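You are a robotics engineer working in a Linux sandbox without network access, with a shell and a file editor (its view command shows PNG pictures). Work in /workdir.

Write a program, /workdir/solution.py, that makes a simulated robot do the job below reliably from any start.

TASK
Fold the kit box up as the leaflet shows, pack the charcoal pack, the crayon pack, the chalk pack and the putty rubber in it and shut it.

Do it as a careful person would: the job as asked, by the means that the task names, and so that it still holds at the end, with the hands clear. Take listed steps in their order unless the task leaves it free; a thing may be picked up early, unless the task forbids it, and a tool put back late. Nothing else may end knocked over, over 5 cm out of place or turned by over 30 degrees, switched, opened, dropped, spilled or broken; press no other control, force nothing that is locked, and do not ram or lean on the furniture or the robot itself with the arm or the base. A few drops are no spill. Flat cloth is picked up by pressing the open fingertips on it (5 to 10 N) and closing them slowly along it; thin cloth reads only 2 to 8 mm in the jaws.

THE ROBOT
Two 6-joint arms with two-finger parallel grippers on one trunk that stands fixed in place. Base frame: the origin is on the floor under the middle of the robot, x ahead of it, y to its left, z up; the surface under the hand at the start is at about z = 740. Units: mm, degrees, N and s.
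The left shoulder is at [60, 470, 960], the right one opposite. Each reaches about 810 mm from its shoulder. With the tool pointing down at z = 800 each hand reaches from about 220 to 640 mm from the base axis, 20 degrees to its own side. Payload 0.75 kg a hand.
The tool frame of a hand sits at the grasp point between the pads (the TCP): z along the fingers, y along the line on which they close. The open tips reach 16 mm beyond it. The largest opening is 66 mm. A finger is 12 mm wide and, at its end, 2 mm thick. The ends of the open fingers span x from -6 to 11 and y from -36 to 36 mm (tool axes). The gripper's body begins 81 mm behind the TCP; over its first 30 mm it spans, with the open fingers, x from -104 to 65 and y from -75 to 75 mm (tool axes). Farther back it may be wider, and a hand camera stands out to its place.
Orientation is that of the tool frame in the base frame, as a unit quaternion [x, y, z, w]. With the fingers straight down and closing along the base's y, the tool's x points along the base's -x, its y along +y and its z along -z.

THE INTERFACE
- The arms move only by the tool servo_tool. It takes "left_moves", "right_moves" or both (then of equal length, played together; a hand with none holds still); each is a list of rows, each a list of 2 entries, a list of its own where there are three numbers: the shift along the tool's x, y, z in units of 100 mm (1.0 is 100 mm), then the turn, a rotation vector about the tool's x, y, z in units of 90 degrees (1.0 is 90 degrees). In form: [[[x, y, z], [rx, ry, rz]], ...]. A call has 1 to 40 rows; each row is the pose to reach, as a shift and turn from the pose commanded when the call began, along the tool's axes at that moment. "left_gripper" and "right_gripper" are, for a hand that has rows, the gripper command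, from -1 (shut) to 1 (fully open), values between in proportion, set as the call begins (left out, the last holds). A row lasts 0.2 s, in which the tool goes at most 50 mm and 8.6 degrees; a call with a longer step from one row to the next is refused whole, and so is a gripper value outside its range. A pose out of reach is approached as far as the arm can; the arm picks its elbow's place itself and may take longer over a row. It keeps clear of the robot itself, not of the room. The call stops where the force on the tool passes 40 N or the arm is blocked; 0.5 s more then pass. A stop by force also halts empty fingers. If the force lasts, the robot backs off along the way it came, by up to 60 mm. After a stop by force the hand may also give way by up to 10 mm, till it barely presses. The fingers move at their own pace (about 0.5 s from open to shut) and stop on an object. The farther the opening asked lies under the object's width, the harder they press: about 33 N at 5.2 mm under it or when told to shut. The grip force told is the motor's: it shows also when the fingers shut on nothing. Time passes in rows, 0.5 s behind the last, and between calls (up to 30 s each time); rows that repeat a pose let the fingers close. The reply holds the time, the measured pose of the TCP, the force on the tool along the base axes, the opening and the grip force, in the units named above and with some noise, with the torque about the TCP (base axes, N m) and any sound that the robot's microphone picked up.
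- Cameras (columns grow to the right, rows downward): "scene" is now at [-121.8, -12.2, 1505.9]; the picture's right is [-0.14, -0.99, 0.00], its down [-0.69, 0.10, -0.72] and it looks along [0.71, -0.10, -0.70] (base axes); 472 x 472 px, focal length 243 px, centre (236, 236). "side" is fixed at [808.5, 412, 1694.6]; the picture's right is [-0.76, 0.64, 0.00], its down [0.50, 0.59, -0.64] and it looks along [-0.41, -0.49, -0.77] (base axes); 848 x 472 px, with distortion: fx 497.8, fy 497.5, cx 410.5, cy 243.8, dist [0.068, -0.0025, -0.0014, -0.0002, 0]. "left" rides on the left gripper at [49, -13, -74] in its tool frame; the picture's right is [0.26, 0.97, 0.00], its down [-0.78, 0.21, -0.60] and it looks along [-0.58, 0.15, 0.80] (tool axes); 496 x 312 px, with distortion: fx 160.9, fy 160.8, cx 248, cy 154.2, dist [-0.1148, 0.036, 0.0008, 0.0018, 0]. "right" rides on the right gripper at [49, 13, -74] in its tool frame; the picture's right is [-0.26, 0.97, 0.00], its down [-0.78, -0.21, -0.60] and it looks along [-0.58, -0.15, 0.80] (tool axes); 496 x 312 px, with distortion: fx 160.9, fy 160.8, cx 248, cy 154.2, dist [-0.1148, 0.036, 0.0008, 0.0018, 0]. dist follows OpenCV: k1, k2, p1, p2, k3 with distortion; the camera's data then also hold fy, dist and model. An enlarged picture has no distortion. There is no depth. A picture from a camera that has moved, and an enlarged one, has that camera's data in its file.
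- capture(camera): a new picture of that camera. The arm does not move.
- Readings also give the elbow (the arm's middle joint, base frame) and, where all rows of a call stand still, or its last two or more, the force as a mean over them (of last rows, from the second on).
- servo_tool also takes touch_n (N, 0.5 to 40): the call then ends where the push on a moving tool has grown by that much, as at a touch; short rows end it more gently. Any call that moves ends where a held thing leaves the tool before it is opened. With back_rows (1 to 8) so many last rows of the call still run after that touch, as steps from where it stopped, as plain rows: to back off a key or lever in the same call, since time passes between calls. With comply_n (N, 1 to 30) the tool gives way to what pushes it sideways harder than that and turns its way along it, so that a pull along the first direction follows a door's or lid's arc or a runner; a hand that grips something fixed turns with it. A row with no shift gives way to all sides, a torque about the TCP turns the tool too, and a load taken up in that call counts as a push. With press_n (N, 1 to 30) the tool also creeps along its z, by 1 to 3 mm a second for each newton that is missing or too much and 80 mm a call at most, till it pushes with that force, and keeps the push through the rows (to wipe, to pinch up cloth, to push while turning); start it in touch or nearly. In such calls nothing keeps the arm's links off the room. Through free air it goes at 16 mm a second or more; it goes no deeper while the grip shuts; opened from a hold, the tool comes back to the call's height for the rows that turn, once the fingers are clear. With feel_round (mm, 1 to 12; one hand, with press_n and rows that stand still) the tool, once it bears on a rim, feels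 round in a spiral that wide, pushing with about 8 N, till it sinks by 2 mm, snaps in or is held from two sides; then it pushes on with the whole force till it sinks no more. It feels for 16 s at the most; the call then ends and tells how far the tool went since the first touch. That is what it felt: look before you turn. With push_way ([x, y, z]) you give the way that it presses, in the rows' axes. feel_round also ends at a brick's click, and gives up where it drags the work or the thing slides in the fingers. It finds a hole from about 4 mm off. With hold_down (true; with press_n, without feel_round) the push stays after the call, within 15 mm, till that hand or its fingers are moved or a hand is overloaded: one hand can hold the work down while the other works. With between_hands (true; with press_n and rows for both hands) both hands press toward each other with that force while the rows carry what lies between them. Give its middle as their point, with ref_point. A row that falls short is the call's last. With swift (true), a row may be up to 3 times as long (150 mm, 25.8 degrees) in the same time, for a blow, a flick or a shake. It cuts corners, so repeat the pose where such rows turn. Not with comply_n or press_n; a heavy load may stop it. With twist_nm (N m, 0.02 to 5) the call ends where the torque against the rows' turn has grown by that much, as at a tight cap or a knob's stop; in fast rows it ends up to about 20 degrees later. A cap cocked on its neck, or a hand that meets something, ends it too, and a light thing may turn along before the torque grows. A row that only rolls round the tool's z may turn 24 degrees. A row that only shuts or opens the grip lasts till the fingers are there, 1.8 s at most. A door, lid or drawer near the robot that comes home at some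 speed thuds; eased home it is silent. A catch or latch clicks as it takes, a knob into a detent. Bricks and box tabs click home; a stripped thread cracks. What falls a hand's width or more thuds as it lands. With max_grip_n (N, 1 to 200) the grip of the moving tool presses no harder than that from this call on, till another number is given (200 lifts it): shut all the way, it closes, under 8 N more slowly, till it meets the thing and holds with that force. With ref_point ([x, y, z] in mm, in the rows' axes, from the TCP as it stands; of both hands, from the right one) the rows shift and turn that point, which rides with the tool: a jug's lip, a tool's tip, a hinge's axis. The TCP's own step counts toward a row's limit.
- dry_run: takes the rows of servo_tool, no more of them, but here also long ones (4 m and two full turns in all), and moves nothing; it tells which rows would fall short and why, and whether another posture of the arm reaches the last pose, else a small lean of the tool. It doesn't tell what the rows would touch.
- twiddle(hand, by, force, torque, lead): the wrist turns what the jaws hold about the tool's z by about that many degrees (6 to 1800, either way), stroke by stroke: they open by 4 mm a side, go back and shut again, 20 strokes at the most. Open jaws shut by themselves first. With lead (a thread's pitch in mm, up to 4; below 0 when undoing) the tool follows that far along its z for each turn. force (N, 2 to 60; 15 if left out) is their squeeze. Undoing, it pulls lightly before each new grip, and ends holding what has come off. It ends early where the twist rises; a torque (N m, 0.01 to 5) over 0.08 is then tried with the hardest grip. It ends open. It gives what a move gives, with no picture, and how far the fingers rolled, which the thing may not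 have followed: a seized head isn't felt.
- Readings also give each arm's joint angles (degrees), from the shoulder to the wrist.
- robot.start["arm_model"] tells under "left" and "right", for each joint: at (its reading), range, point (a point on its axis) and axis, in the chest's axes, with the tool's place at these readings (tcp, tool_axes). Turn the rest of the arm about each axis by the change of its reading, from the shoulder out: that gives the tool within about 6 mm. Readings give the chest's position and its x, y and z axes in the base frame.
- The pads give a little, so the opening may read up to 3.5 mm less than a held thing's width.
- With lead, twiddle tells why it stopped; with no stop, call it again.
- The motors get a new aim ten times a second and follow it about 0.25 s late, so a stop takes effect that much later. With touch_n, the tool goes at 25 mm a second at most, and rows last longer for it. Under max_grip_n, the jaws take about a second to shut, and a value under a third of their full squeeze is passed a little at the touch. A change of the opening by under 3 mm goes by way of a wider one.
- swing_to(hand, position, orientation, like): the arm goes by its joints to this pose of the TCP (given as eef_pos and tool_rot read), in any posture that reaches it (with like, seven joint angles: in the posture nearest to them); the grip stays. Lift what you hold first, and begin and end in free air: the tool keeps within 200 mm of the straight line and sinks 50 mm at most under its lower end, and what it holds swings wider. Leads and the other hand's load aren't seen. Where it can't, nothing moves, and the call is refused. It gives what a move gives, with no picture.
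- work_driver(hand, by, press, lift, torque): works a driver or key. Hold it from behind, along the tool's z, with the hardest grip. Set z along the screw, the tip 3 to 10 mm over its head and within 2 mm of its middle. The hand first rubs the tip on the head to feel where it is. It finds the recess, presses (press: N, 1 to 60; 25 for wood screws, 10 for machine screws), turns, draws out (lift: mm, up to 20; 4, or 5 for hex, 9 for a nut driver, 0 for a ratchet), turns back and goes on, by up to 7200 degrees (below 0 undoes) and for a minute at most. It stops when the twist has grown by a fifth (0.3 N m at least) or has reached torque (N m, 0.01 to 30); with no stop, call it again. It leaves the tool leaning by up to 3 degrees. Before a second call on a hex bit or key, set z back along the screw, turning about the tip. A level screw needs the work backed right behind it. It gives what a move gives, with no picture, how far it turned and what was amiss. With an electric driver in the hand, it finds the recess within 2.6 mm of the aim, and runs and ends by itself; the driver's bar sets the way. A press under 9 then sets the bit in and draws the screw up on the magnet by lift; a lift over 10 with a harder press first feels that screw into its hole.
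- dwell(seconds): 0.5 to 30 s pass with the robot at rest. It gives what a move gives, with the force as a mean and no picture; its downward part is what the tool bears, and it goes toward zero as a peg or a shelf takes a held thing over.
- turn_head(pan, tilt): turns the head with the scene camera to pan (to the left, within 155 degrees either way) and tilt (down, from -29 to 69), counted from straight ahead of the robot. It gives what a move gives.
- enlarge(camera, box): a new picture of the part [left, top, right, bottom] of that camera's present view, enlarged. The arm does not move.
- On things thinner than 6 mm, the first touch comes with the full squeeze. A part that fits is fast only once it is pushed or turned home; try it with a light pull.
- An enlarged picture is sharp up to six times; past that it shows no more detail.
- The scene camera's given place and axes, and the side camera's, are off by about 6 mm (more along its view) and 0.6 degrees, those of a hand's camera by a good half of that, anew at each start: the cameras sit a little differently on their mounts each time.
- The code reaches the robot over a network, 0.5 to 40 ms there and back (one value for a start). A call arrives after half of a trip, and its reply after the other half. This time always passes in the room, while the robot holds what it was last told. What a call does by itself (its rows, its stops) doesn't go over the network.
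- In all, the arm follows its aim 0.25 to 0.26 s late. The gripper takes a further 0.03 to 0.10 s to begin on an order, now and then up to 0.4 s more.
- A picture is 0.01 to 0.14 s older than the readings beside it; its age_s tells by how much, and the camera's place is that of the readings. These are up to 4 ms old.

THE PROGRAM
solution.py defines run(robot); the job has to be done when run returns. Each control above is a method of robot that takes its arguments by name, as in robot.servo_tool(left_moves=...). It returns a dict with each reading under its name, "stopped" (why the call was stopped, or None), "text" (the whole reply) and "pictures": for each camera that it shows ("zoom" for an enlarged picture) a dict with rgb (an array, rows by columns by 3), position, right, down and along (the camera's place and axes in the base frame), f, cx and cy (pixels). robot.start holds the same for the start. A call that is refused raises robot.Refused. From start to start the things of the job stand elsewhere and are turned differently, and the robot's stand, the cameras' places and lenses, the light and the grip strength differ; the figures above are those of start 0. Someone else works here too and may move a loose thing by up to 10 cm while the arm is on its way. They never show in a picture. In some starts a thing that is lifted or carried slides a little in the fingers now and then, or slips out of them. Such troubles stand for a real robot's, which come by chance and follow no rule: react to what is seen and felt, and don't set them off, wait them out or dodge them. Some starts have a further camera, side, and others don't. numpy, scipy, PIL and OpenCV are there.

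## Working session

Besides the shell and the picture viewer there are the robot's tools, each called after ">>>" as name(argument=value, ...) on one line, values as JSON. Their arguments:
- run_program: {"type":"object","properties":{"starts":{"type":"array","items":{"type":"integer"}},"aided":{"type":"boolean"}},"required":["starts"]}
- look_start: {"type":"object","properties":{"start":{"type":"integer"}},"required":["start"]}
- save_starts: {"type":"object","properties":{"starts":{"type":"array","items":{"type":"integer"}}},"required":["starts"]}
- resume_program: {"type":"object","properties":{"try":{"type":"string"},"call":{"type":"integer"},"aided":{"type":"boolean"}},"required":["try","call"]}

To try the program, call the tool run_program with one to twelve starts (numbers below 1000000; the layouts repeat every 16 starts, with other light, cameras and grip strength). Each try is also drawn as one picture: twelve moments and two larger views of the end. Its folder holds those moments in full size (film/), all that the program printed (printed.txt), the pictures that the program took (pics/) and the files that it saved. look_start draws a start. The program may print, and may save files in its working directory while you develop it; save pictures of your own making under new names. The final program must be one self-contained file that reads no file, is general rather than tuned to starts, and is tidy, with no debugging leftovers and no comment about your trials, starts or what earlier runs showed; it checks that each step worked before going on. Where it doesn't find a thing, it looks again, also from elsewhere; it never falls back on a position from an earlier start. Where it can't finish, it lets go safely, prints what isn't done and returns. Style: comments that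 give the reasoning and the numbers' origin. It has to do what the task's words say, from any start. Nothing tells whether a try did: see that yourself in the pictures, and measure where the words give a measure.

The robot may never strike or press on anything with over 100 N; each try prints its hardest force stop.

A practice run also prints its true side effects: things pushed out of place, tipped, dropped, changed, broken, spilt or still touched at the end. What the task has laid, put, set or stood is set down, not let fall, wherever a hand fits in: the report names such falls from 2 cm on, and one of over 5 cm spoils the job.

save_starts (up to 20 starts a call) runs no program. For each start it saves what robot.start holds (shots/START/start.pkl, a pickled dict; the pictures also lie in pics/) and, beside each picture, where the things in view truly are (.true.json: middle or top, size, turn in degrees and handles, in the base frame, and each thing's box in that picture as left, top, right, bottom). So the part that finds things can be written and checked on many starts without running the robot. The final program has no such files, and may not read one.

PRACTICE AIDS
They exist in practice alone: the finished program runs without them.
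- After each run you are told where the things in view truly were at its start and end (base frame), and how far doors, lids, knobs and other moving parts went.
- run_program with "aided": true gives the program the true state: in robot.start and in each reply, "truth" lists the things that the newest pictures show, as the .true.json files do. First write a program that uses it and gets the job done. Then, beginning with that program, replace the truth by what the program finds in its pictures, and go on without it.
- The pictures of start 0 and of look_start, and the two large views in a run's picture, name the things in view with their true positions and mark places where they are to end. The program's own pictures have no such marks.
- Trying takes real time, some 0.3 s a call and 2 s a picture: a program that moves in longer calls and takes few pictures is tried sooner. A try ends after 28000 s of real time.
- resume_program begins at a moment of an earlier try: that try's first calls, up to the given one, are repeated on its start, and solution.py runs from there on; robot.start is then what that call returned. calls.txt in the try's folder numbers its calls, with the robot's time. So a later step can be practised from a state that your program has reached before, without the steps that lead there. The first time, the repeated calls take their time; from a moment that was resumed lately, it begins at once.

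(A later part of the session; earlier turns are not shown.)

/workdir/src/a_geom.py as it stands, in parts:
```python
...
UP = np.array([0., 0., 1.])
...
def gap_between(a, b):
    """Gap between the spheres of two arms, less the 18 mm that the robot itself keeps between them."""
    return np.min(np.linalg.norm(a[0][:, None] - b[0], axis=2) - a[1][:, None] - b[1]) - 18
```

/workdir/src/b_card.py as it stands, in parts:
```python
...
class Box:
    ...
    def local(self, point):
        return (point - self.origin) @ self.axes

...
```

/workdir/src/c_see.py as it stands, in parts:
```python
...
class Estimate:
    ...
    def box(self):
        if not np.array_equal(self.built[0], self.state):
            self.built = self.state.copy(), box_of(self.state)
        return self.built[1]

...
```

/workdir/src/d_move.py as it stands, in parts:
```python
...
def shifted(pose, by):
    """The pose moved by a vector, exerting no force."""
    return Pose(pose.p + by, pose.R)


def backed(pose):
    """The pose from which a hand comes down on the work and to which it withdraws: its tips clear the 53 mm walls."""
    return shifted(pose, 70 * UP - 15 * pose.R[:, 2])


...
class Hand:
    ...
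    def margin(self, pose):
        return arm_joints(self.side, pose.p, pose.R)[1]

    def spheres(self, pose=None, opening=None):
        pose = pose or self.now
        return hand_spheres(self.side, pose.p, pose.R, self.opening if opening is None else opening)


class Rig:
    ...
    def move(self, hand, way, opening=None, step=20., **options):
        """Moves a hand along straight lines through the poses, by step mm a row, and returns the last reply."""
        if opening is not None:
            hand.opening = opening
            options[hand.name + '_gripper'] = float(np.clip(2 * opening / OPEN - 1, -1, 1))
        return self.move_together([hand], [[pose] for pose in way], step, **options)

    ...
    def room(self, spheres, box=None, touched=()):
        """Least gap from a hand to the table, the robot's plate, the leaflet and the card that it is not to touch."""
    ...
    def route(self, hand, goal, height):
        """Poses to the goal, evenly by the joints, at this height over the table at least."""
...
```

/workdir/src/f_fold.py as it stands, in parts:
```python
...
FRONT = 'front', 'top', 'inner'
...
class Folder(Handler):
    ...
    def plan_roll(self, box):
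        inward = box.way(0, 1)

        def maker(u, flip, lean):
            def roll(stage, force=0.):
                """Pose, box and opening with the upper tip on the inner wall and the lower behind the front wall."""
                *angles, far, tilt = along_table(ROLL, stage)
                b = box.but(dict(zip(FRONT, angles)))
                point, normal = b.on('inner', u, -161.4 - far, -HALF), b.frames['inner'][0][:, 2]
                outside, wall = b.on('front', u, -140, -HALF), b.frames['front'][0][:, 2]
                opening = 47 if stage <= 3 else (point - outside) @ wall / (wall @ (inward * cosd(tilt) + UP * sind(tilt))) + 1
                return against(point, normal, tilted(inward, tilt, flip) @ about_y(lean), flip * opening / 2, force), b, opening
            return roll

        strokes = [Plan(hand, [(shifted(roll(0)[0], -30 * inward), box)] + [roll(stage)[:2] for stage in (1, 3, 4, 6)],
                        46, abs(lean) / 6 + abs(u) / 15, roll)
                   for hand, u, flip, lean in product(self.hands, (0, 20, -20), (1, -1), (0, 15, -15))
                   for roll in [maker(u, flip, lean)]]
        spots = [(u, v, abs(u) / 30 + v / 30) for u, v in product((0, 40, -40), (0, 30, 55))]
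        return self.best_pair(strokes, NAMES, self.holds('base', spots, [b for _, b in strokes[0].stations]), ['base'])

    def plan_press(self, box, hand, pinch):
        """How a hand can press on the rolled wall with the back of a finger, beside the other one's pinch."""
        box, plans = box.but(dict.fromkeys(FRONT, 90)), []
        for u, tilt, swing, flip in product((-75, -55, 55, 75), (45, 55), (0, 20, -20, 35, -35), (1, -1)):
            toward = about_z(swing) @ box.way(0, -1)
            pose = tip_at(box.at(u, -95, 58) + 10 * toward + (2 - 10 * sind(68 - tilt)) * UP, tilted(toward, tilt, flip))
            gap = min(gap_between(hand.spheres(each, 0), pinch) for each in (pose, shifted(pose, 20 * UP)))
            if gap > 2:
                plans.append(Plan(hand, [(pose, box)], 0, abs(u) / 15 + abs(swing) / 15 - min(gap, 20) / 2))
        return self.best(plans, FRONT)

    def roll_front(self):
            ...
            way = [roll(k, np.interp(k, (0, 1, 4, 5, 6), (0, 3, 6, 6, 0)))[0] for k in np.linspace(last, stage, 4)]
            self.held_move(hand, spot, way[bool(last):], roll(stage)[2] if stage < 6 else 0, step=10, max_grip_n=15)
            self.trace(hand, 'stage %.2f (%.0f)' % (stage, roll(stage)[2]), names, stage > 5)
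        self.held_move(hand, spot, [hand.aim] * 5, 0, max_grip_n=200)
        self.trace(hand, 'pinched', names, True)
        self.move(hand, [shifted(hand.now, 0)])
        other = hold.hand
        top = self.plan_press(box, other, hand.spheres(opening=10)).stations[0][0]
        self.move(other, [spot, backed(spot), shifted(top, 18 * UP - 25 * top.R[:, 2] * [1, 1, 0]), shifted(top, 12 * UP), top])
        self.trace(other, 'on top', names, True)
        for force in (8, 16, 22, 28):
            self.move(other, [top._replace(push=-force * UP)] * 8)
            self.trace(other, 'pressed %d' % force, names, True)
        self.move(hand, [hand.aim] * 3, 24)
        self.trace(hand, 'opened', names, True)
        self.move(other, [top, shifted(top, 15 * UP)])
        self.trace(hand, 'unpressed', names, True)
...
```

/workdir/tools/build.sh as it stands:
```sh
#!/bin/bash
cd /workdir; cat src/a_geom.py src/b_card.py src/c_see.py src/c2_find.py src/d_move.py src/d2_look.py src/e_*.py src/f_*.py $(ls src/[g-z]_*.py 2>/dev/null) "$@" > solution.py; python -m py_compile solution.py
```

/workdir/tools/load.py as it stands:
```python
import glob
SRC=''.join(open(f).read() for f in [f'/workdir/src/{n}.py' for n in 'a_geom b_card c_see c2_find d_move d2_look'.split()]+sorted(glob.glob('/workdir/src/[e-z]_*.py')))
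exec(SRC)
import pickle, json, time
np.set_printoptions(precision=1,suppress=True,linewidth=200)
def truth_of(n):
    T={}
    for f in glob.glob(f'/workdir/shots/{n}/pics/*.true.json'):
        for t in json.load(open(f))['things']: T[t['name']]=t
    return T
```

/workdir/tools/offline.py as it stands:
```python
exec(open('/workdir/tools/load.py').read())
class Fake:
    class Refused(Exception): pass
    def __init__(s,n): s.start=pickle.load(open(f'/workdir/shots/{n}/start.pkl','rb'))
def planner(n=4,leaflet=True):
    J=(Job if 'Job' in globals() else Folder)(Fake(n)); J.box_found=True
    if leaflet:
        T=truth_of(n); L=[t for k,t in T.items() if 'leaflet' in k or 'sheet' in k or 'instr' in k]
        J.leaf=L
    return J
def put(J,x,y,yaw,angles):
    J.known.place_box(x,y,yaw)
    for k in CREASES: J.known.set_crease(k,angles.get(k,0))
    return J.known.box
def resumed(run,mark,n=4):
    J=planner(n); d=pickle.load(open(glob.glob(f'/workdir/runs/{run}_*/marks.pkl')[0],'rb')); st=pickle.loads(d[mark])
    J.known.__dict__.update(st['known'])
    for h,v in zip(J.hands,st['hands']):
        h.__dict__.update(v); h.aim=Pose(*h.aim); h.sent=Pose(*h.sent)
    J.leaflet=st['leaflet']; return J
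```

View /workdir/pics/m.png

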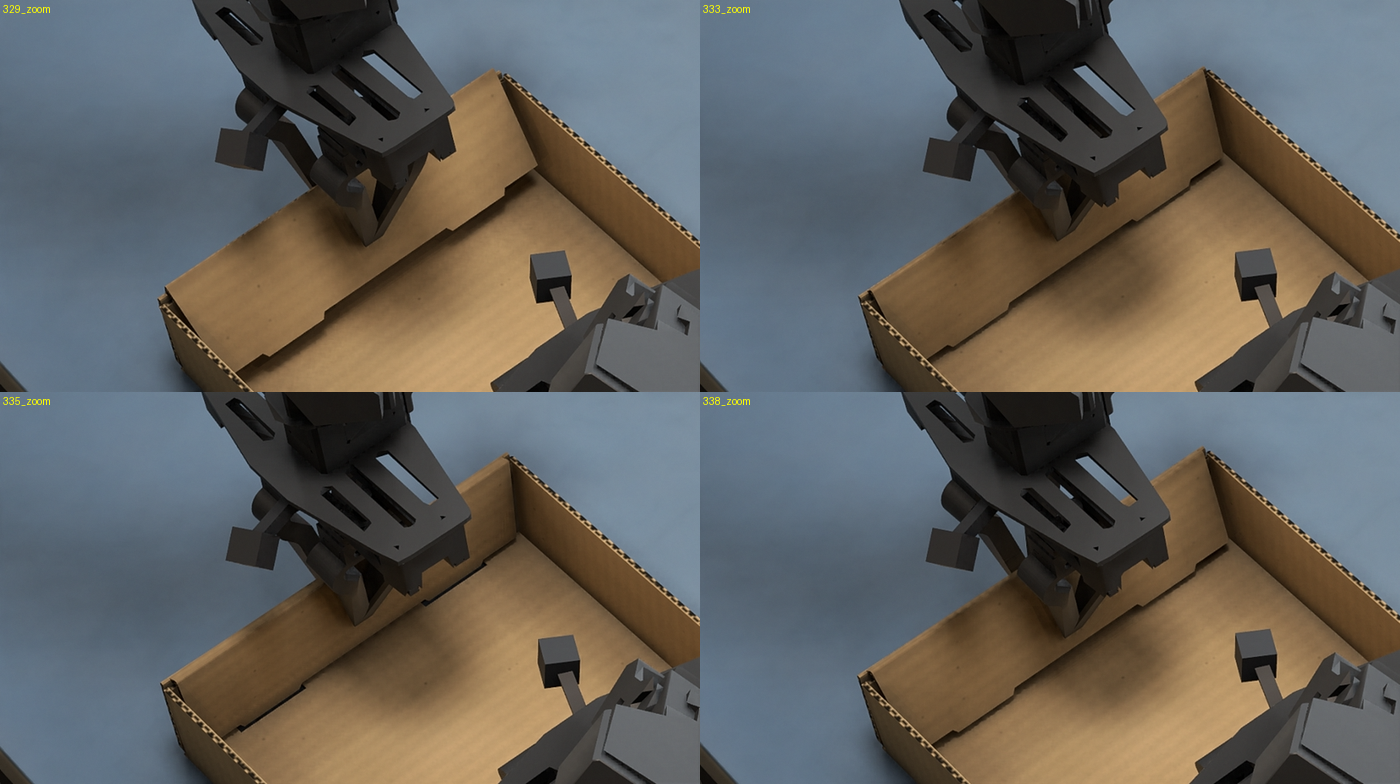

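```bash
cd /workdir; grep -l 'top=' runs/*/trace.txt runs/*/printed.txt 2>/dev/null; for r in 042 043 044 045 046 047 049 050 052 054 055 056 057; do f=runs/${r}_start4/trace.txt; [ -f $f ] && grep -q 'top=' $f && { echo "-- $r"; grep 'top=\|STOP' $f | sed 's/ box .*//; s/err \[[^]]*\] //; s/ front ear.*//' | awk -F'top=' '{split($2,a," "); if (a[1]+0>25 || $0 ~ /STOP/) print}' | cut -c1-130 | head -14; }; done
```

```text
runs/052_start4/trace.txt
runs/053_start4/trace.txt
runs/056_start4/trace.txt
runs/057_start4/trace.txt
runs/058_start4/trace.txt
-- 052
[240] l stage 3.00 (45): F [ 7.9 -9.4 10.5] w 45.4 g 0.2 front=103.6 top=32.3 inner=16.7
[243] l stage 4.00 (47): F [ 8.3 -9.5 11. ] w 46.5 g 0.1 front=107.5 top=57.5 inner=15.8
[247] l stage 5.00 (36): F [ 5.5 -3.3  8.1] w 36.7 g 2.1 front=109.9 top=94.6 inner=14.6
[250] l stage 5.50 (25): F [ 7.9 -2.7 15.9] w 26.2 g 9.5 front=106.6 top=111.8 inner=10.8
[253] l stage 6.00 (11): F [10.7 -4.4 21.6] w 21.3 g 19.8 front=103.3 top=126.4 inner=5.0
[255] l pinched: F [10.7 -2.6 21.8] w 21.2 g 19.9 front=103.2 top=126.9 inner=4.6
[258] l opened: F [ 2.7 -0.5  7.2] w 23.4 g 21.3 front=82.2 top=141.1 inner=14.3
-- 056
STOP 263 stopped in row 3 (left hand): the force on the tool passed its limit at 40 N (the readings are from after the stop); the 
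-- 057
STOP 265 stopped in row 3 (left hand): the force on the tool passed its limit at 40 N (the readings are from after the stop); the 
```

```bash
cd /workdir; cut -c1-260 runs/052_start4/trace.txt; echo; cut -c1-230 runs/053_start4/trace.txt; for r in $(ls -d runs/0[0-4]*); do grep -il 'click' $r/*.txt; done; grep -l "top" runs/0[0-4]*/printed.txt runs/0[0-4]*/trace.txt 2>/dev/null
```

```text
[226] l at edge: err [ -6.4 -11.8   2. ] F [ 13.  -18.1  21.7] w 53.9 g 0.0 front=0.2 top=0.5 inner=4.7 front ear+=85.9 front ear-=85.3 side+=78.3 side-=74.8 box [430.0, 94.0, 741.0] -179.0 0
[228] l lift 2: err [-2.1 -2.  -2.1] F [ 2.5 -2.6 -6.7] w 54.8 g 1.4 front=25.0 top=8.6 inner=14.0 front ear+=85.9 front ear-=85.3 side+=78.3 side-=74.8 box [430.0, 94.0, 741.0] -179.0 0
[230] l lift 4: err [-2.6 -2.4 -2.8] F [ 5.9 -5.6  4. ] w 54.6 g 0.5 front=77.6 top=5.3 inner=10.4 front ear+=86.4 front ear-=85.6 side+=78.3 side-=74.8 box [430.0, 94.0, 741.0] -179.0 0
[233] l before: err [-5.3 -2.2 -3. ] F [ 0.9 -1.9  1.1] w 41.4 g 0.0 front=39.9 top=1.4 inner=7.4 front ear+=86.0 front ear-=85.4 side+=78.3 side-=74.8 box [430.0, 94.0, 741.0] -179.0 0
[235] l stage 1.00 (42): err [-3.6 -2.4 -2.4] F [-0.9 -2.  -5.9] w 41.6 g 0.0 front=63.3 top=2.0 inner=7.6 front ear+=86.0 front ear-=85.4 side+=78.3 side-=74.8 box [430.0, 94.0, 741.0] -179.0 0
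[237] l stage 2.00 (42): err [-2.3 -3.2 -3.5] F [ 6.9 -5.9  5.7] w 41.6 g 0.1 front=90.6 top=3.2 inner=7.9 front ear+=90.8 front ear-=90.9 side+=78.3 side-=74.8 box [430.0, 94.0, 741.0] -179.0 0
[238] l stage 2.50 (42): err [-2.5 -6.3 -2.9] F [ 2.6 -6.5  0. ] w 41.7 g 0.0
[240] l stage 3.00 (45): err [-2.5 -6.2 -1.8] F [ 7.9 -9.4 10.5] w 45.4 g 0.2 front=103.6 top=32.3 inner=16.7 front ear+=150.8 front ear-=148.1 side+=71.5 side-=71.0 box [430.0, 94.0, 741.0] -179.0 0
[241] l stage 3.50 (47): err [-3.3 -5.5  0.2] F [ 8.9 -9.4  9.9] w 46.3 g 0.1
[243] l stage 4.00 (47): err [-5.5 -3.3  5.5] F [ 8.3 -9.5 11. ] w 46.5 g 0.1 front=107.5 top=57.5 inner=15.8 front ear+=154.3 front ear-=154.3 side+=66.4 side-=66.4 box [430.0, 94.0, 741.0] -179.0 0
[244] l stage 4.33 (44): err [-5.6 -0.5  6.4] F [ 4.8 -4.6  9.5] w 45.3 g 0.9
[245] l stage 4.67 (40): err [-5.5  2.   7.6] F [ 6.  -3.5  8.2] w 40.8 g 1.0
[247] l stage 5.00 (36): err [-5.   4.4  8.4] F [ 5.5 -3.3  8.1] w 36.7 g 2.1 front=109.9 top=94.6 inner=14.6 front ear+=170.0 front ear-=170.0 side+=61.9 side-=61.9 box [431.0, 95.0, 741.0] -179.0 0
[248] l stage 5.25 (31): err [-5.3  6.2 10.4] F [ 4.7 -1.3 12.1] w 31.4 g 2.4
[250] l stage 5.50 (25): err [-5.2  9.  14.2] F [ 7.9 -2.7 15.9] w 26.2 g 9.5 front=106.6 top=111.8 inner=10.8 front ear+=172.0 front ear-=172.0 side+=63.1 side-=63.1 box [431.0, 95.0, 741.0] -179.0 0
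[251] l stage 5.75 (18): err [-5.2  9.1 17. ] F [ 9.4 -3.3 19.4] w 21.7 g 21.2
[253] l stage 6.00 (11): err [-4.9 12.1 19.3] F [10.7 -4.4 21.6] w 21.3 g 19.8 front=103.3 top=126.4 inner=5.0 front ear+=171.3 front ear-=171.4 side+=63.9 side-=64.6 box [431.0, 95.0, 741.0] -179.0 0
[255] l pinched: err [-5.  12.  19.3] F [10.7 -2.6 21.8] w 21.2 g 19.9 front=103.2 top=126.9 inner=4.6 front ear+=171.3 front ear-=171.4 side+=64.1 side-=64.8 box [431.0, 95.0, 741.0] -179.0 0
[258] l opened: err [-4.1  3.1  3.1] F [ 2.7 -0.5  7.2] w 23.4 g 21.3 front=82.2 top=141.1 inner=14.3 front ear+=164.1 front ear-=164.3 side+=65.6 side-=66.3 box [431.0, 95.0, 741.0] -179.0 0
[262] update True box [426.   95.2] -179.5 true [428.0, 94.0] -180.0 tilt 0 | side+ 65/66 | side- 67/66 | front ear+ 163/163 | front ear- 163/163 | back ear+ 84/84 | back ear- 85/84 | front 79/80 | top 143/143 | inner 14/14
== MARK 262 t=473 real=66 front

[226] l lift 2: err [-3.  -2.3 -1.9] F [-2.2 -1.4 -5.8] w 23.0 g 0.9 front=23.0 top=8.1 inner=13.4 front ear+=85.9 front ear-=85.3 side+=78.3 side-=74.8 box [430.0, 94.0, 741.0] -179.0 0
[229] l pinched: err [-3.5 -2.5 -2.6] F [ 4.3 -1.3  2.6] w 2.1 g 23.0 front=21.5 top=7.9 inner=14.2 front ear+=85.9 front ear-=85.3 side+=78.3 side-=74.8 box [430.0, 94.0, 741.0] -179.0 0
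[231] l down: err [-3.4 -2.  -0.3] F [12.5 -5.1 23.7] w 2.7 g 23.0 front=-0.2 top=5.1 inner=33.6 front ear+=85.9 front ear-=85.3 side+=78.3 side-=74.8 box [430.0, 94.0, 741.0] -179.0 0
[233] l upright: err [-3.2 -1.5  0.4] F [ 9.9 -6.4 21.5] w 1.8 g 22.9 front=-0.2 top=2.7 inner=84.4 front ear+=85.9 front ear-=85.3 side+=78.3 side-=74.8 box [430.0, 94.0, 741.0] -179.0 0
[235] l over: err [-3.3 -0.3  1.9] F [ 8.9 -9.2 19.4] w 1.8 g 23.0 front=0.8 top=6.6 inner=127.2 front ear+=85.9 front ear-=87.3 side+=78.3 side-=77.2 box [430.0, 94.0, 741.0] -179.0 0
[237] l rising: err [-3.5 -2.5 -2.7] F [ 0.5 -3.8 -7.3] w 1.8 g 23.0 front=25.5 top=6.6 inner=101.7 front ear+=85.9 front ear-=85.4 side+=78.3 side-=75.6 box [431.0, 94.0, 741.0] -179.0 0
[239] l risen: err [-3.4 -2.9  0.6] F [  5.5 -12.5   1.4] w 1.8 g 22.6 front=77.8 top=0.8 inner=55.7 front ear+=86.4 front ear-=85.9 side+=78.3 side-=75.6 box [431.0, 94.0, 741.0] -179.0 0
[242] l free: err [-2.6 -2.  -2. ] F [ 1.2 -1.  -4.4] w 39.8 g 0.1 front=41.1 top=0.8 inner=63.8 front ear+=86.0 front ear-=85.4 side+=78.3 side-=75.6 box [431.0, 94.0, 741.0] -179.0 0
[246] update False box [428.5  94.6] -178.9 true [430.0, 94.0] -179.0 tilt 0 | side+ 78/78 | side- 76/76 | front ear+ 86/86 | front ear- 85/85 | back ear+ 84/84 | back ear- 84/84 | front 41/41 | inner 64/64
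[250] update True box [428.5  95.2] -178.5 true [430.0, 94.0] -179.0 tilt 0 | side+ 78/78 | side- 76/76 | front ear+ 86/86 | front ear- 86/85 | back ear+ 84/84 | back ear- 84/84 | front 41/41 | top 2/1 | inner 65/64
== MARK 250 t=468 real=73 front
[256] l stage 1.00 (40): err [-3.5 -3.4 -2.3] F [ 5.9 -3.3  5.5] w 40.2 g 0.2 front=53.9 top=3.3 inner=94.4 front ear+=86.0 front ear-=85.4 side+=78.3 side-=75.6 box [430.0, 94.0, 741.0] -179.0 0
[258] l stage 2.00 (43): err [-2.6 -5.  -3.1] F [ 1.  -3.4 -3. ] w 43.2 g 0.2 front=72.2 top=4.0 inner=97.0 front ear+=91.4 front ear-=102.1 side+=78.3 side-=76.2 box [430.0, 94.0, 741.0] -179.0 0
[259] l stage 2.50 (44): err [-2.6 -3.  -0.9] F [ 3.9 -3.6  0.9] w 44.6 g 0.3
[261] l stage 3.00 (45): err [-2.9 -2.5  0.6] F [ 2.5 -3.8  1.4] w 44.9 g 1.2 front=88.3 top=3.9 inner=94.8 front ear+=111.3 front ear-=122.2 side+=81.6 side-=82.3 box [430.0, 94.0, 741.0] -179.0 0
[262] l stage 3.50 (42): err [-1.6 -2.5 -0.5] F [ 7.3 -5.1  4. ] w 42.6 g 0.7
[264] l stage 4.00 (39): err [-1.2 -2.2 -2.7] F [ 7.4 -4.7  5.5] w 39.3 g 1.2 front=89.3 top=6.3 inner=118.2 front ear+=89.5 front ear-=89.5 side+=83.9 side-=83.9 box [430.0, 94.0, 741.0] -179.0 0
[265] l stage 4.33 (36): err [-1.5 -0.9 -0.5] F [ 8.1 -5.   5.2] w 36.9 g 1.3
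STOP 266 stopped in row 3 (left hand): the held thing left the tool; the commanded pose is now the measured one
Traceback (most recent call last):
  File "solution.py", line 1438, in run
    try: f(robot)
         ~^^^^^^^
  File "solution.py", line 1474, in run
    d.roll_front(); check(d, 'front', 'top', 'inner')
    ~~~~~~~~~~~~^^
  File "solution.py", line 1302, in roll_front
    self.held_move(hand, spot, way[bool(last):], roll(stage)[2], step=10, max_grip_n=30)
    ~~~~~~~~~~~~~~^^^^^^^^^^^^^^^^^^^^^^^^^^^^^^^^^^^^^^^^^^^^^^^^^^^^^^^^^^^^^^^^^^^^^^
  File "solution.py", line 1005, in held_move
    return self.move_together([hand, self.other(hand)], [
           ~~~~~~~~~~~~~~~~~~^^^^^^^^^^^^^^^^^^^^^^^^^^^^
  File "solution.py", line 701, in move_together
    raise Trouble(reply['stopped'] or 'a pose was not reached')
<run_path>.Trouble: stopped in row 3 (left hand): the held thing left the tool; the commanded pose is now the measured one

runs/002_start0/printed.txt
runs/003_start13/printed.txt
runs/009_start4/printed.txt
runs/010_start4/printed.txt
runs/015_start4/printed.txt
runs/016_start4/printed.txt
runs/017_start4/printed.txt
runs/018_start4/printed.txt
runs/019_start4/printed.txt
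runs/020_start4/printed.txt
runs/026_start4/printed.txt
runs/029_start4/printed.txt
runs/032_start4/printed.txt
runs/041_start4/printed.txt
runs/044_start4/printed.txt
runs/045_start4/printed.txt
runs/047_start4/printed.txt
runs/048_start4/printed.txt
runs/049_start4/printed.txt
runs/029_start4/trace.txt
runs/032_start4/trace.txt
runs/036_start4/trace.txt
runs/037_start20/trace.txt
runs/038_start36/trace.txt
runs/041_start4/trace.txt
runs/044_start4/trace.txt
runs/045_start4/trace.txt
runs/047_start4/trace.txt
runs/048_start4/trace.txt
runs/049_start4/trace.txt
```

```bash
cd /workdir; export OMP_NUM_THREADS=1 OPENBLAS_NUM_THREADS=1; python - <<'E'
import re
s=open('src/f_fold.py').read()
s=s.replace("for hand, u, flip, lean in product(self.hands, (0, 20, -20), (1, -1), (0, 15, -15))\n                   for roll in","for hand, u, flip, lean in product(self.hands, (-30,), (1, -1), (0, 15, -15))\n                   for roll in")
s=s.replace("product((-75, -55, 55, 75), (45, 55), (0, 20, -20, 35, -35), (1, -1))","product((-75, -55, 55, 75), (35, 45, 55), (0, 20, -20, 35, -35, 50, -50), (1, -1))")
open('src/f_fold.py','w').write(s)
E
cat > /tmp/b.py <<'E'
exec(open('tools/offline.py').read())
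J=resumed('058',260); box=J.known.box
st,ho=J.plan_roll(box); print(st.hand.name, st.cost, ho.cost, box.local(ho.stations[0][0].p))
pinch=st.hand.spheres(st.make(6)[0],10)
p=J.plan_press(box,ho.hand,pinch)
print(p.hand.name,p.cost,box.local(p.stations[0][0].p),p.stations[0][0].R[:,2]@box.axes*100,[p.hand.margin(q) for q,_ in p.stations],[J.room(p.hand.spheres(q,0),b,FRONT) for q,b in p.stations], gap_between(pinch,p.hand.spheres(p.stations[0][0],0)))
E
python /tmp/b.py && tools/build.sh tools/dev.py tools/x1.py
```

```text
left 2.0 3.3333333333333335 [ 0.3 41.2 17.8]
right -1.4020291616717007 [ 78.8 -93.9  66.9] [-47.  -67.1 -57.4] [np.float64(3.292450186585727)] [np.float64(-3.7263812923709474)] 24.869288198250672
```

>>> resume_program(try="058", call=260, aided=true)

```text
refused: try: one of 047_start4, 048_start4, 049_start4, 050_start4, 051_start4, 052_start4, 053_start4, 054_start4, 055_start4, 056_start4, 057_start4, 058_start4
```

>>> resume_program(try="058_start4", call=260, aided=true)

```text
start 4: the program ran to its end; ended at 515 s after 18 calls; force stops 0; side effects: kit box is still touched; kit box front is still touched; kit box inner is still touched; picture: runs/059_start4/film.png
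truly, at the start (base frame, mm): kit box middle [412.0, 35.0, 741.0], turned -165.0 degrees; charcoal pack middle [512.0, 430.0, 749.0], turned -65.0 degrees; kit box inside top [413.0, 33.0, 743.0], turned -165.0 degrees; crayon pack middle [650.0, 365.0, 748.0], turned 138.0 degrees; chalk pack middle [631.0, -557.0, 750.0], turned 45.0 degrees; putty rubber middle [500.0, -499.0, 749.0], turned 42.0 degrees; kit box front wall middle [378.0, 158.0, 741.0], turned to -0.0 degrees (shut 90.0, open 0.0); kit box wall top middle [370.0, 187.0, 741.0], turned to -0.0 degrees (shut 90.0, open 0.0); kit box right lid wing middle [371.0, -241.0, 741.0], turned to 0.0 degrees (shut 90.0, open 0.0); kit box right back ear middle [328.0, -121.0, 741.0], turned to 0.0 degrees (shut 90.0, open 0.0); kit box inner wall middle [362.0, 215.0, 741.0], turned to 0.0 degrees (shut 90.0, open 0.0); kit box lid middle [479.0, -207.0, 741.0], turned to 0.0 degrees (shut 90.0, open 0.0); kit box left front ear middle [497.0, 190.0, 741.0], turned to -0.0 degrees (shut 90.0, open 0.0); kit box back wall middle [447.0, -89.0, 741.0], turned to -0.0 degrees (shut 90.0, open 0.0); kit box right front ear middle [260.0, 125.0, 741.0], turned to -0.0 degrees (shut 90.0, open 0.0); kit box left side middle [531.0, 68.0, 741.0], turned to 0.0 degrees (shut 90.0, open 0.0)
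truly, at the end (base frame, mm): kit box middle [430.0, 98.0, 742.0], turned -178.0 degrees; charcoal pack middle [512.0, 430.0, 749.0], turned -65.0 degrees; kit box inside top [430.0, 96.0, 743.0], turned -178.0 degrees; crayon pack middle [650.0, 365.0, 748.0], turned 138.0 degrees; chalk pack middle [631.0, -557.0, 750.0], turned 45.0 degrees; putty rubber middle [500.0, -499.0, 749.0], turned 42.0 degrees; kit box inner wall middle [427.0, 191.0, 773.0], turned to 124.4 degrees (shut 90.0, open 0.0); kit box front wall middle [427.0, 199.0, 768.0], turned to 90.5 degrees (shut 90.0, open 0.0); kit box left front ear middle [495.0, 198.0, 769.0], turned to 90.0 degrees (shut 90.0, open 0.0); kit box wall top middle [427.0, 196.0, 797.0], turned to 49.8 degrees (shut 90.0, open 0.0); kit box back wall middle [434.0, -30.0, 741.0], turned to 0.1 degrees (shut 90.0, open 0.0); kit box right back ear middle [365.0, -6.0, 769.0], turned to 83.4 degrees (shut 90.0, open 0.0); kit box left back ear middle [501.0, -1.0, 769.0], turned to 83.7 degrees (shut 90.0, open 0.0); kit box right front ear middle [359.0, 194.0, 769.0], turned to 90.0 degrees (shut 90.0, open 0.0); kit box right side middle [333.0, 95.0, 768.0], turned to 88.3 degrees (shut 90.0, open 0.0); kit box left side middle [527.0, 101.0, 768.0], turned to 88.3 degrees (shut 90.0, open 0.0)
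truly, parts that move: kit box front wall turns from 90 (shut) to 0 (open) degrees: -0 at the start, -0 to 90.5 on the way, 90.5 at the end; kit box wall top turns from 90 (shut) to 0 (open) degrees: -0 at the start, -0 to 49.8 on the way, 49.8 at the end; kit box right lid wing turns from 90 (shut) to 0 (open) degrees: 0 at the start, 0 to 0 on the way, 0 at the end; kit box right back ear turns from 90 (shut) to 0 (open) degrees: 0 at the start, 0 to 83.7 on the way, 83.4 at the end; kit box inner wall turns from 90 (shut) to 0 (open) degrees: 0 at the start, 0 to 132.4 on the way, 124.4 at the end; kit box lid turns from 90 (shut) to 0 (open) degrees: 0 at the start, 0 to 0 on the way, -0 at the end; kit box left front ear turns from 90 (shut) to 0 (open) degrees: -0 at the start, -0 to 90 on the way, 90 at the end; kit box back wall turns from 90 (shut) to 0 (open) degrees: -0 at the start, -0 to 0.1 on the way, 0.1 at the end
ove_together
    raise Trouble('a pose is out of reach')
<run_path>.Trouble: a pose is out of reach
```

```bash
cd /workdir; export OMP_NUM_THREADS=1 OPENBLAS_NUM_THREADS=1; python - <<'E'
s=open('src/f_fold.py').read()
s=s.replace("self.move(other, [spot, backed(spot), shifted(top, 18 * UP - 25 * top.R[:, 2] * [1, 1, 0]), shifted(top, 12 * UP), top])",
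"self.move(other, [spot, backed(spot)])\n        self.move(other, self.route(other, shifted(top, 14 * UP), 0) + [top], step=45)")
open('src/f_fold.py','w').write(s)
E
cat >> /tmp/b.py <<'E'
h=ho.hand; h.aim=backed(ho.stations[0][0]); top=p.stations[0][0]; b=p.stations[0][1]
for q in J.route(h,shifted(top,14*UP),0): print(box.local(q.p), '%.0f %.0f %.0f'%(h.margin(q), J.room(h.spheres(q,0),b), gap_between(pinch,h.spheres(q,0))))
E
python /tmp/b.py && tools/build.sh tools/dev.py tools/x1.py
```

```text
left 2.0 3.3333333333333335 [ 0.3 41.2 17.8]
right -1.4020291616717007 [ 78.8 -93.9  66.9] [-47.  -67.1 -57.4] [np.float64(3.292450186585727)] [np.float64(-3.7263812923709474)] 24.869288198250672
[ 0.4 48.5 96.1] 16 69 53
[ 0.2 46.9 92.3] 16 66 52
[ 0.  45.3 88.9] 16 64 51
[-0.1 43.5 85.8] 16 62 48
[-0.3 41.5 82.9] 16 60 46
[-0.5 39.3 80.4] 15 59 44
[-0.6 37.  78.2] 15 56 41
[-0.6 34.4 76.2] 15 53 39
[-0.5 31.7 74.5] 15 51 37
[-0.4 28.7 73.1] 15 50 34
[-0.1 25.5 71.9] 15 50 31
[ 0.3 22.1 70.9] 15 50 30
[ 0.9 18.5 70.2] 15 50 29
[ 1.7 14.6 69.7] 15 51 27
[ 2.7 10.6 69.4] 15 46 25
[ 3.9  6.3 69.2] 14 42 24
[ 5.3  1.9 69.3] 14 39 23
[ 7.  -2.8 69.5] 14 36 23
[ 9.  -7.7 69.8] 14 34 19
[ 11.3 -12.7  70.3] 13 33 18
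[ 13.8 -17.9  70.8] 13 32 15
[ 16.7 -23.2  71.5] 13 32 14
[ 19.9 -28.7  72.2] 13 32 17
[ 23.4 -34.4  73. ] 12 33 18
[ 27.3 -40.1  73.9] 12 35 18
[ 31.6 -45.9  74.8] 12 36 17
[ 36.2 -51.9  75.6] 11 32 13
[ 41.1 -57.8  76.5] 10 27 9
[ 46.5 -63.9  77.4] 9 22 7
[ 52.2 -69.9  78.2] 8 17 6
[ 58.3 -75.9  79. ] 7 14 7
[ 64.8 -82.   79.7] 6 11 10
[ 71.6 -88.   80.4] 5 10 14
[ 78.8 -93.9  80.9] 4 8 19
```

>>> resume_program(try="058_start4", call=260, aided=true)

```text
start 4: the program ran to its end; ended at 527 s after 24 calls; force stops 0; side effects: kit box front is still touched; kit box roll is still touched; kit box inner is still touched; picture: runs/060_start4/film.png
truly, at the start (base frame, mm): kit box middle [412.0, 35.0, 741.0], turned -165.0 degrees; charcoal pack middle [512.0, 430.0, 749.0], turned -65.0 degrees; kit box inside top [413.0, 33.0, 743.0], turned -165.0 degrees; crayon pack middle [650.0, 365.0, 748.0], turned 138.0 degrees; chalk pack middle [631.0, -557.0, 750.0], turned 45.0 degrees; putty rubber middle [500.0, -499.0, 749.0], turned 42.0 degrees; kit box front wall middle [378.0, 158.0, 741.0], turned to -0.0 degrees (shut 90.0, open 0.0); kit box wall top middle [370.0, 187.0, 741.0], turned to -0.0 degrees (shut 90.0, open 0.0); kit box right lid wing middle [371.0, -241.0, 741.0], turned to 0.0 degrees (shut 90.0, open 0.0); kit box right back ear middle [328.0, -121.0, 741.0], turned to 0.0 degrees (shut 90.0, open 0.0); kit box inner wall middle [362.0, 215.0, 741.0], turned to 0.0 degrees (shut 90.0, open 0.0); kit box lid middle [479.0, -207.0, 741.0], turned to 0.0 degrees (shut 90.0, open 0.0); kit box left front ear middle [497.0, 190.0, 741.0], turned to -0.0 degrees (shut 90.0, open 0.0); kit box back wall middle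 [447.0, -89.0, 741.0], turned to -0.0 degrees (shut 90.0, open 0.0); kit box right front ear middle [260.0, 125.0, 741.0], turned to -0.0 degrees (shut 90.0, open 0.0); kit box left side middle [531.0, 68.0, 741.0], turned to 0.0 degrees (shut 90.0, open 0.0)
truly, at the end (base frame, mm): kit box middle [431.0, 96.0, 744.0], turned -179.0 degrees; charcoal pack middle [512.0, 430.0, 749.0], turned -65.0 degrees; kit box inside top [431.0, 94.0, 745.0], turned -179.0 degrees; crayon pack middle [650.0, 365.0, 748.0], turned 138.0 degrees; chalk pack middle [631.0, -557.0, 750.0], turned 45.0 degrees; putty rubber middle [500.0, -499.0, 749.0], turned 42.0 degrees; kit box left front ear middle [496.0, 196.0, 772.0], turned to 90.0 degrees (shut 90.0, open 0.0); kit box inner wall middle [428.0, 191.0, 774.0], turned to 119.7 degrees (shut 90.0, open 0.0); kit box front wall middle [428.0, 197.0, 770.0], turned to 90.5 degrees (shut 90.0, open 0.0); kit box wall top middle [428.0, 194.0, 798.0], turned to 59.8 degrees (shut 90.0, open 0.0); kit box right front ear middle [360.0, 193.0, 770.0], turned to 90.0 degrees (shut 90.0, open 0.0); kit box right side middle [333.0, 94.0, 768.0], turned to 88.0 degrees (shut 90.0, open 0.0); kit box left side middle [528.0, 98.0, 772.0], turned to 88.0 degrees (shut 90.0, open 0.0); kit box right back ear middle [364.0, -7.0, 770.0], turned to 83.7 degrees (shut 90.0, open 0.0); kit box left back ear middle [501.0, -4.0, 773.0], turned to 83.9 degrees (shut 90.0, open 0.0); kit box back wall middle [434.0, -32.0, 744.0], turned to -0.2 degrees (shut 90.0, open 0.0)
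truly, parts that move: kit box front wall turns from 90 (shut) to 0 (open) degrees: -0 at the start, -0 to 90.5 on the way, 90.5 at the end; kit box wall top turns from 90 (shut) to 0 (open) degrees: -0 at the start, -0 to 59.8 on the way, 59.8 at the end; kit box right lid wing turns from 90 (shut) to 0 (open) degrees: 0 at the start, 0 to 0 on the way, 0 at the end; kit box right back ear turns from 90 (shut) to 0 (open) degrees: 0 at the start, 0 to 83.7 on the way, 83.7 at the end; kit box inner wall turns from 90 (shut) to 0 (open) degrees: 0 at the start, 0 to 128.2 on the way, 119.7 at the end; kit box lid turns from 90 (shut) to 0 (open) degrees: 0 at the start, 0 to 0 on the way, 0 at the end; kit box left front ear turns from 90 (shut) to 0 (open) degrees: -0 at the start, -0 to 90 on the way, 90 at the end; kit box back wall turns from 90 (shut) to 0 (open) degrees: -0 at the start, -0.4 to 0.1 on the way, -0.2 at the end
se Trouble(reply['stopped'] or 'a pose was not reached')
<run_path>.Trouble: a pose was not reached
```

```bash
cd /workdir; tail -12 runs/060_start4/trace.txt | sed 's/ front ear.*side-/ side-/' | cut -c1-220
```

```text
    d.roll_front(); check(d, 'front', 'top', 'inner')
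    ~~~~~~~~~~~~^^
  File "solution.py", line 1351, in roll_front
    self.move(other, [top._replace(push=-force * UP)] * 8)
    ~~~~~~~~~^^^^^^^^^^^^^^^^^^^^^^^^^^^^^^^^^^^^^^^^^^^^^
  File "solution.py", line 679, in move
    return self.move_together([hand], [[pose] for pose in way], step, **options)
           ~~~~~~~~~~~~~~~~~~^^^^^^^^^^^^^^^^^^^^^^^^^^^^^^^^^^^^^^^^^^^^^^^^^^^
  File "solution.py", line 705, in move_together
    raise Trouble(reply['stopped'] or 'a pose was not reached')
<run_path>.Trouble: a pose was not reached
```

```bash
cd /workdir; grep '^\[\|TEXT' runs/060_start4/trace.txt | tail -7 | sed 's/ front ear.*side-/ side-/' | cut -c1-420; ls runs/060_start4/pics | tail -6
```

```text
[271] l stage 5.00 (24): err [1.  0.4 0.7] F [ 9.  -3.5  9.4] w 24.7 g 4.0
[273] l stage 6.00 (11): err [0.4 3.8 9.8] F [14.1 -7.9 18.4] w 20.8 g 12.0 front=90.4 top=29.5 inner=126.2 side-=86.6 box [429.0, 97.0, 741.0] -178.0 0
[275] l pinched: err [-0.6  0.3  5.2] F [11.5 -8.9 12.1] w 10.8 g 18.0 front=90.5 top=50.6 inner=123.7 side-=87.3 box [429.0, 97.0, 741.0] -178.0 0
[279] r on top: err [ 1.  -0.8  1.9] F [2.3 8.6 8.4] w 0.0 g 16.9 front=90.5 top=58.9 inner=120.5 side-=87.9 box [431.0, 96.0, 743.0] -179.0 1
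[281] r pressed 8: err [ 1.4 -2.3  0.9] F [ 2.4  5.1 12. ] w 0.0 g 17.2 front=90.5 top=59.5 inner=120.0 side-=87.9 box [431.0, 96.0, 744.0] -179.0 1
[283] r pressed 16: err [ 1.4 -2.4  0.8] F [ 2.5  7.5 18.7] w 0.0 g 16.9 front=90.5 top=59.7 inner=119.7 side-=88.0 box [431.0, 96.0, 744.0] -179.0 1
TEXT 284 ["right hand out of reach, approached as far as the arm can: row 1 (row 1: the arm would meet the robot's body; short by 13.0 mm and 1.0 degrees)"]
334_zoom.json
334_zoom.png
336_zoom.json
336_zoom.png
338_zoom.json
338_zoom.png
```

```bash
cd /workdir; grep -n "def plan_front" -B1 -A62 runs/052_start4/solution.py | cut -c1-170; grep -n "^RAISE\|^ROLL\|^LIFT\|^FORK" -A3 runs/052_start4/solution.py; grep -n "def run" -A12 runs/048_start4/solution.py;  grep -n "MARK" runs/04[1-9]_start4/trace.txt runs/05[0-3]_start4/trace.txt | cut -c1-90
```

```text
1211-
1212:    def plan_front(self, box):
1213-        inward = box.way(0, 1)
1214-        pad = UP * sind(41) - inward * cosd(41)                          # up along the lower finger's pad
1215-
1216-        def maker(u, flip, lean):
1217-            def lift(stage, along=0., across=0.):
1218-                """Pose with the inner wall's edge on the lower finger's pad, and the box as it is then."""
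1219-                b = box.but(dict(zip(FRONT, along_table(LIFT, stage))))
1220-                edge, (_, to_crease, normal) = b.on('inner', u, -213, -HALF), b.frames['inner'][0].T
1221-                tip = edge + 14 * to_crease if to_crease[2] < -pad[2] else edge - min(14, (edge[2] - TABLE - 1) / pad[2]) * pad
1222-                return tip_at(tip + 5.5 * abs(sind(lean)) * pad, tilted(inward, 45, flip) @ about_y(lean), -flip * SLACK / 2,
1223-                              along * to_crease + across * normal), b
1224-
1225-            def roll(stage, force=0.):
1226-                """Pose, box and opening with the upper tip on the inner wall and the lower behind the front wall."""
1227-                *angles, far, tilt = along_table(ROLL, stage)
1228-                b = box.but(dict(zip(FRONT, angles)))
1229-                point, normal = b.on('inner', u, -161.4 - far, -HALF), b.frames['inner'][0][:, 2]
1230-                opening = 42 if stage <= 2 else (point - b.on('front', u, -140, -HALF)) @ inward / cosd(tilt) + 1
1231-                opening = max(opening, 42) if stage < 3 else opening
1232-                return against(point, normal, tilted(inward, tilt, flip) @ about_y(lean), flip * opening / 2, force), b, opening
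1233-            return lift, roll
1234-
1235-        strokes = [Plan(hand, [(shifted(lift(0)[0], -12 * inward), box), lift(4)] + [roll(stage)[:2] for stage in (1, 3, 4, 6)],
1236-                        SLACK, abs(lean) / 6 + abs(u) / 15, (lift, roll))
1237-                   for hand, u, flip, lean in product(self.hands, (0, 20, -20), (1, -1), (0, 15, -15))
1238-                   for lift, roll in [maker(u, flip, lean)]]
1239-        spots = [(u, v, abs(u) / 30 + v / 30) for u, v in product((0, 40, -40), (0, 30, 55))]
1240-        return self.best_pair(strokes, NAMES, self.holds('base', spots, [b for _, b in strokes[0].stations]), ['base'])
1241-
1242-    def roll_front(self):
1243-        """Raises the front wall, and rolls its top and the inner wall over the ears till the tabs are home."""
1244-        box = self.known.box
1245-        stroke, hold = self.plan_front(box)
1246-        hand, (lift, roll), inward = stroke.hand, stroke.make, box.way(0, 1)
1247-        spot = self.take_places(stroke, hold, stroke.stations[0][0])
1248-        names = ['front', 'top', 'inner', 'front ear+', 'front ear-', 'side+', 'side-']
1249-        self.held_move(hand, spot, [lift(0, 4)[0]], step=5)
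1250-        self.trace(hand, 'at edge', names, True)
1251-        self.held_move(hand, spot, [lift(k, 4 * (k < 2), 1 + 1.5 * k)[0] for k in np.linspace(0, 2, 9)])
1252-        self.trace(hand, 'lift 2', names, True)
1253-        self.held_move(hand, spot, [lift(k, 0, 1 + 1.5 * k)[0] for k in np.r_[2:4:.25, [4] * 15]])
1254-        self.trace(hand, 'lift 4', names, True)
1255-        before = shifted(roll(0)[0], -20 * inward)
1256-        self.held_move(hand, spot, [lift(3)[0], lift(2.2)[0], shifted(lift(2.2)[0], -70 * inward), shifted(before, -35 * inward)], step=20)
1257-        self.held_move(hand, spot, [before], roll(0)[2], step=15)
1258-        self.trace(hand, 'before', names, True)
1259-        last = 0
1260-        for stage in (1, 2, 2.5, 3, 3.5, 4, 4.33, 4.67, 5, 5.25, 5.5, 5.75, 6):
1261-            way = [roll(k, np.interp(k, (0, 2, 3, 4), (0, 8, 8, 0)))[0] for k in np.linspace(last, stage, 4)]
1262-            self.held_move(hand, spot, way[bool(last):], roll(stage)[2], step=10, max_grip_n=25)
1263-            self.trace(hand, 'stage %.2f (%.0f)' % (stage, roll(stage)[2]), names, stage in (1, 2, 3, 4, 5, 5.5, 6))
1264-            last = stage
1265-        self.held_move(hand, spot, [shifted(hand.aim, 0)] * 8, 4)
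1266-        self.trace(hand, 'pinched', names, True)
1267-        self.wait(4)
1268-        self.held_move(hand, spot, [hand.aim] * 3, 24, max_grip_n=200)
1269-        self.trace(hand, 'opened', names, True)
1270-        self.let_go()
1271-        for name in FRONT:
1272-            self.known.set_crease(name, 90, 5)
1273-        self.known.place_box(*self.known.state[BOX_AT:CREASE_AT], 5)
1274-        return hand
1051:LIFT = [(0, 1, 4), (8, 6, 9), (25, 14, 14), (45, 28, 26), (50, 42, 38)]
1052:ROLL = [(20, 15, 13, 22, 45), (50, 28, 25, 24, 45), (70, 36, 32, 28, 45), (85, 45, 42, 32, 35), (90, 55, 52, 36, 25),
1053-        (90, 70, 68, 38, 10), (90, 90, 90, 40, 0)]
1054-
1055-
1375:    def run(robot):
1376-        import sys, traceback
1377-        out = sys.stdout; sys.stdout = open('trace.txt', 'w', buffering=1)
1378-        try: f(robot)
1379-        except BaseException:
1380-            tb = traceback.format_exc(); print(tb); sys.stdout = out; print(tb[-100:])
1381-        sys.stdout = out
1382-    return run
1383-def check(d, *names):
1384-    n = d.n
1385-    for k in names:
1386-        if (d.true_angle(k) or (0, 0))[1] <= n:
1387-            d.peek(np.mean([d.known.box.on(k, *c) for c in PANELS[k][3]], 0), 60)
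--
1411:def run(robot):
1412-    d = begin(robot, ('041', 78)) if robot.start['t'] else begin(robot)
1413-    panel(d, 'side-', 85); panel(d, 'side+', 85)
1414-    for name in ('front ear-', 'back ear-', 'front ear+', 'back ear+'): ear(d, name, 85)
1415-    crack(d, 'inner'); d.roll_front(); check(d, 'front', 'top', 'inner')
1416-    panel(d, 'wing-', 95); panel(d, 'flap', 98); shift(d, 430, 100, 180); panel(d, 'wing+', 95)
runs/041_start4/trace.txt:2:== MARK 78 t=187 real=33 moved
runs/041_start4/trace.txt:6:== MARK 90 t=209 real=63 side-
runs/041_start4/trace.txt:10:== MARK 102 t=229 real=90 side-
runs/041_start4/trace.txt:14:== MARK 115 t=257 real=119 side-
runs/041_start4/trace.txt:17:== MARK 130 t=286 real=146 side-
runs/042_start4/trace.txt:6:== MARK 95 t=209 real=32 side-
runs/042_start4/trace.txt:12:== MARK 112 t=229 real=62 side-
runs/042_start4/trace.txt:18:== MARK 129 t=252 real=96 side-
runs/043_start4/trace.txt:6:== MARK 95 t=210 real=32 side-
runs/043_start4/trace.txt:12:== MARK 112 t=231 real=60 side-
runs/043_start4/trace.txt:18:== MARK 129 t=255 real=94 side-
runs/044_start4/trace.txt:6:== MARK 95 t=209 real=42 side-
runs/044_start4/trace.txt:12:== MARK 112 t=229 real=79 side-
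runs/044_start4/trace.txt:16:== MARK 131 t=267 real=139 side-
runs/044_start4/trace.txt:22:== MARK 149 t=291 real=183 side+
runs/044_start4/trace.txt:25:== MARK 164 t=318 real=228 side+
runs/044_start4/trace.txt:28:== MARK 179 t=345 real=264 front ear-
runs/044_start4/trace.txt:31:== MARK 194 t=372 real=299 back ear-
runs/045_start4/trace.txt:2:== MARK 167 t=318 real=3 front ear-
runs/045_start4/trace.txt:5:== MARK 182 t=346 real=31 front ear-
runs/045_start4/trace.txt:8:== MARK 197 t=374 real=62 back ear-
runs/047_start4/trace.txt:4:== MARK 216 t=404 real=34 front ear+
runs/048_start4/trace.txt:6:== MARK 95 t=210 real=32 side-
runs/048_start4/trace.txt:9:== MARK 110 t=238 real=67 side-
runs/048_start4/trace.txt:15:== MARK 128 t=262 real=102 side+
runs/048_start4/trace.txt:18:== MARK 143 t=291 real=140 side+
runs/048_start4/trace.txt:21:== MARK 158 t=318 real=177 front ear-
runs/048_start4/trace.txt:24:== MARK 173 t=347 real=216 back ear-
runs/049_start4/trace.txt:3:== MARK 188 t=373 real=36 front ear+
runs/051_start4/trace.txt:3:== MARK 188 t=374 real=27 front ear+
runs/051_start4/trace.txt:6:== MARK 203 t=399 real=52 back ear+
runs/051_start4/trace.txt:12:== MARK 220 t=420 real=78 inner
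runs/052_start4/trace.txt:21:== MARK 262 t=473 real=66 front
runs/053_start4/trace.txt:11:== MARK 250 t=468 real=73 front
```

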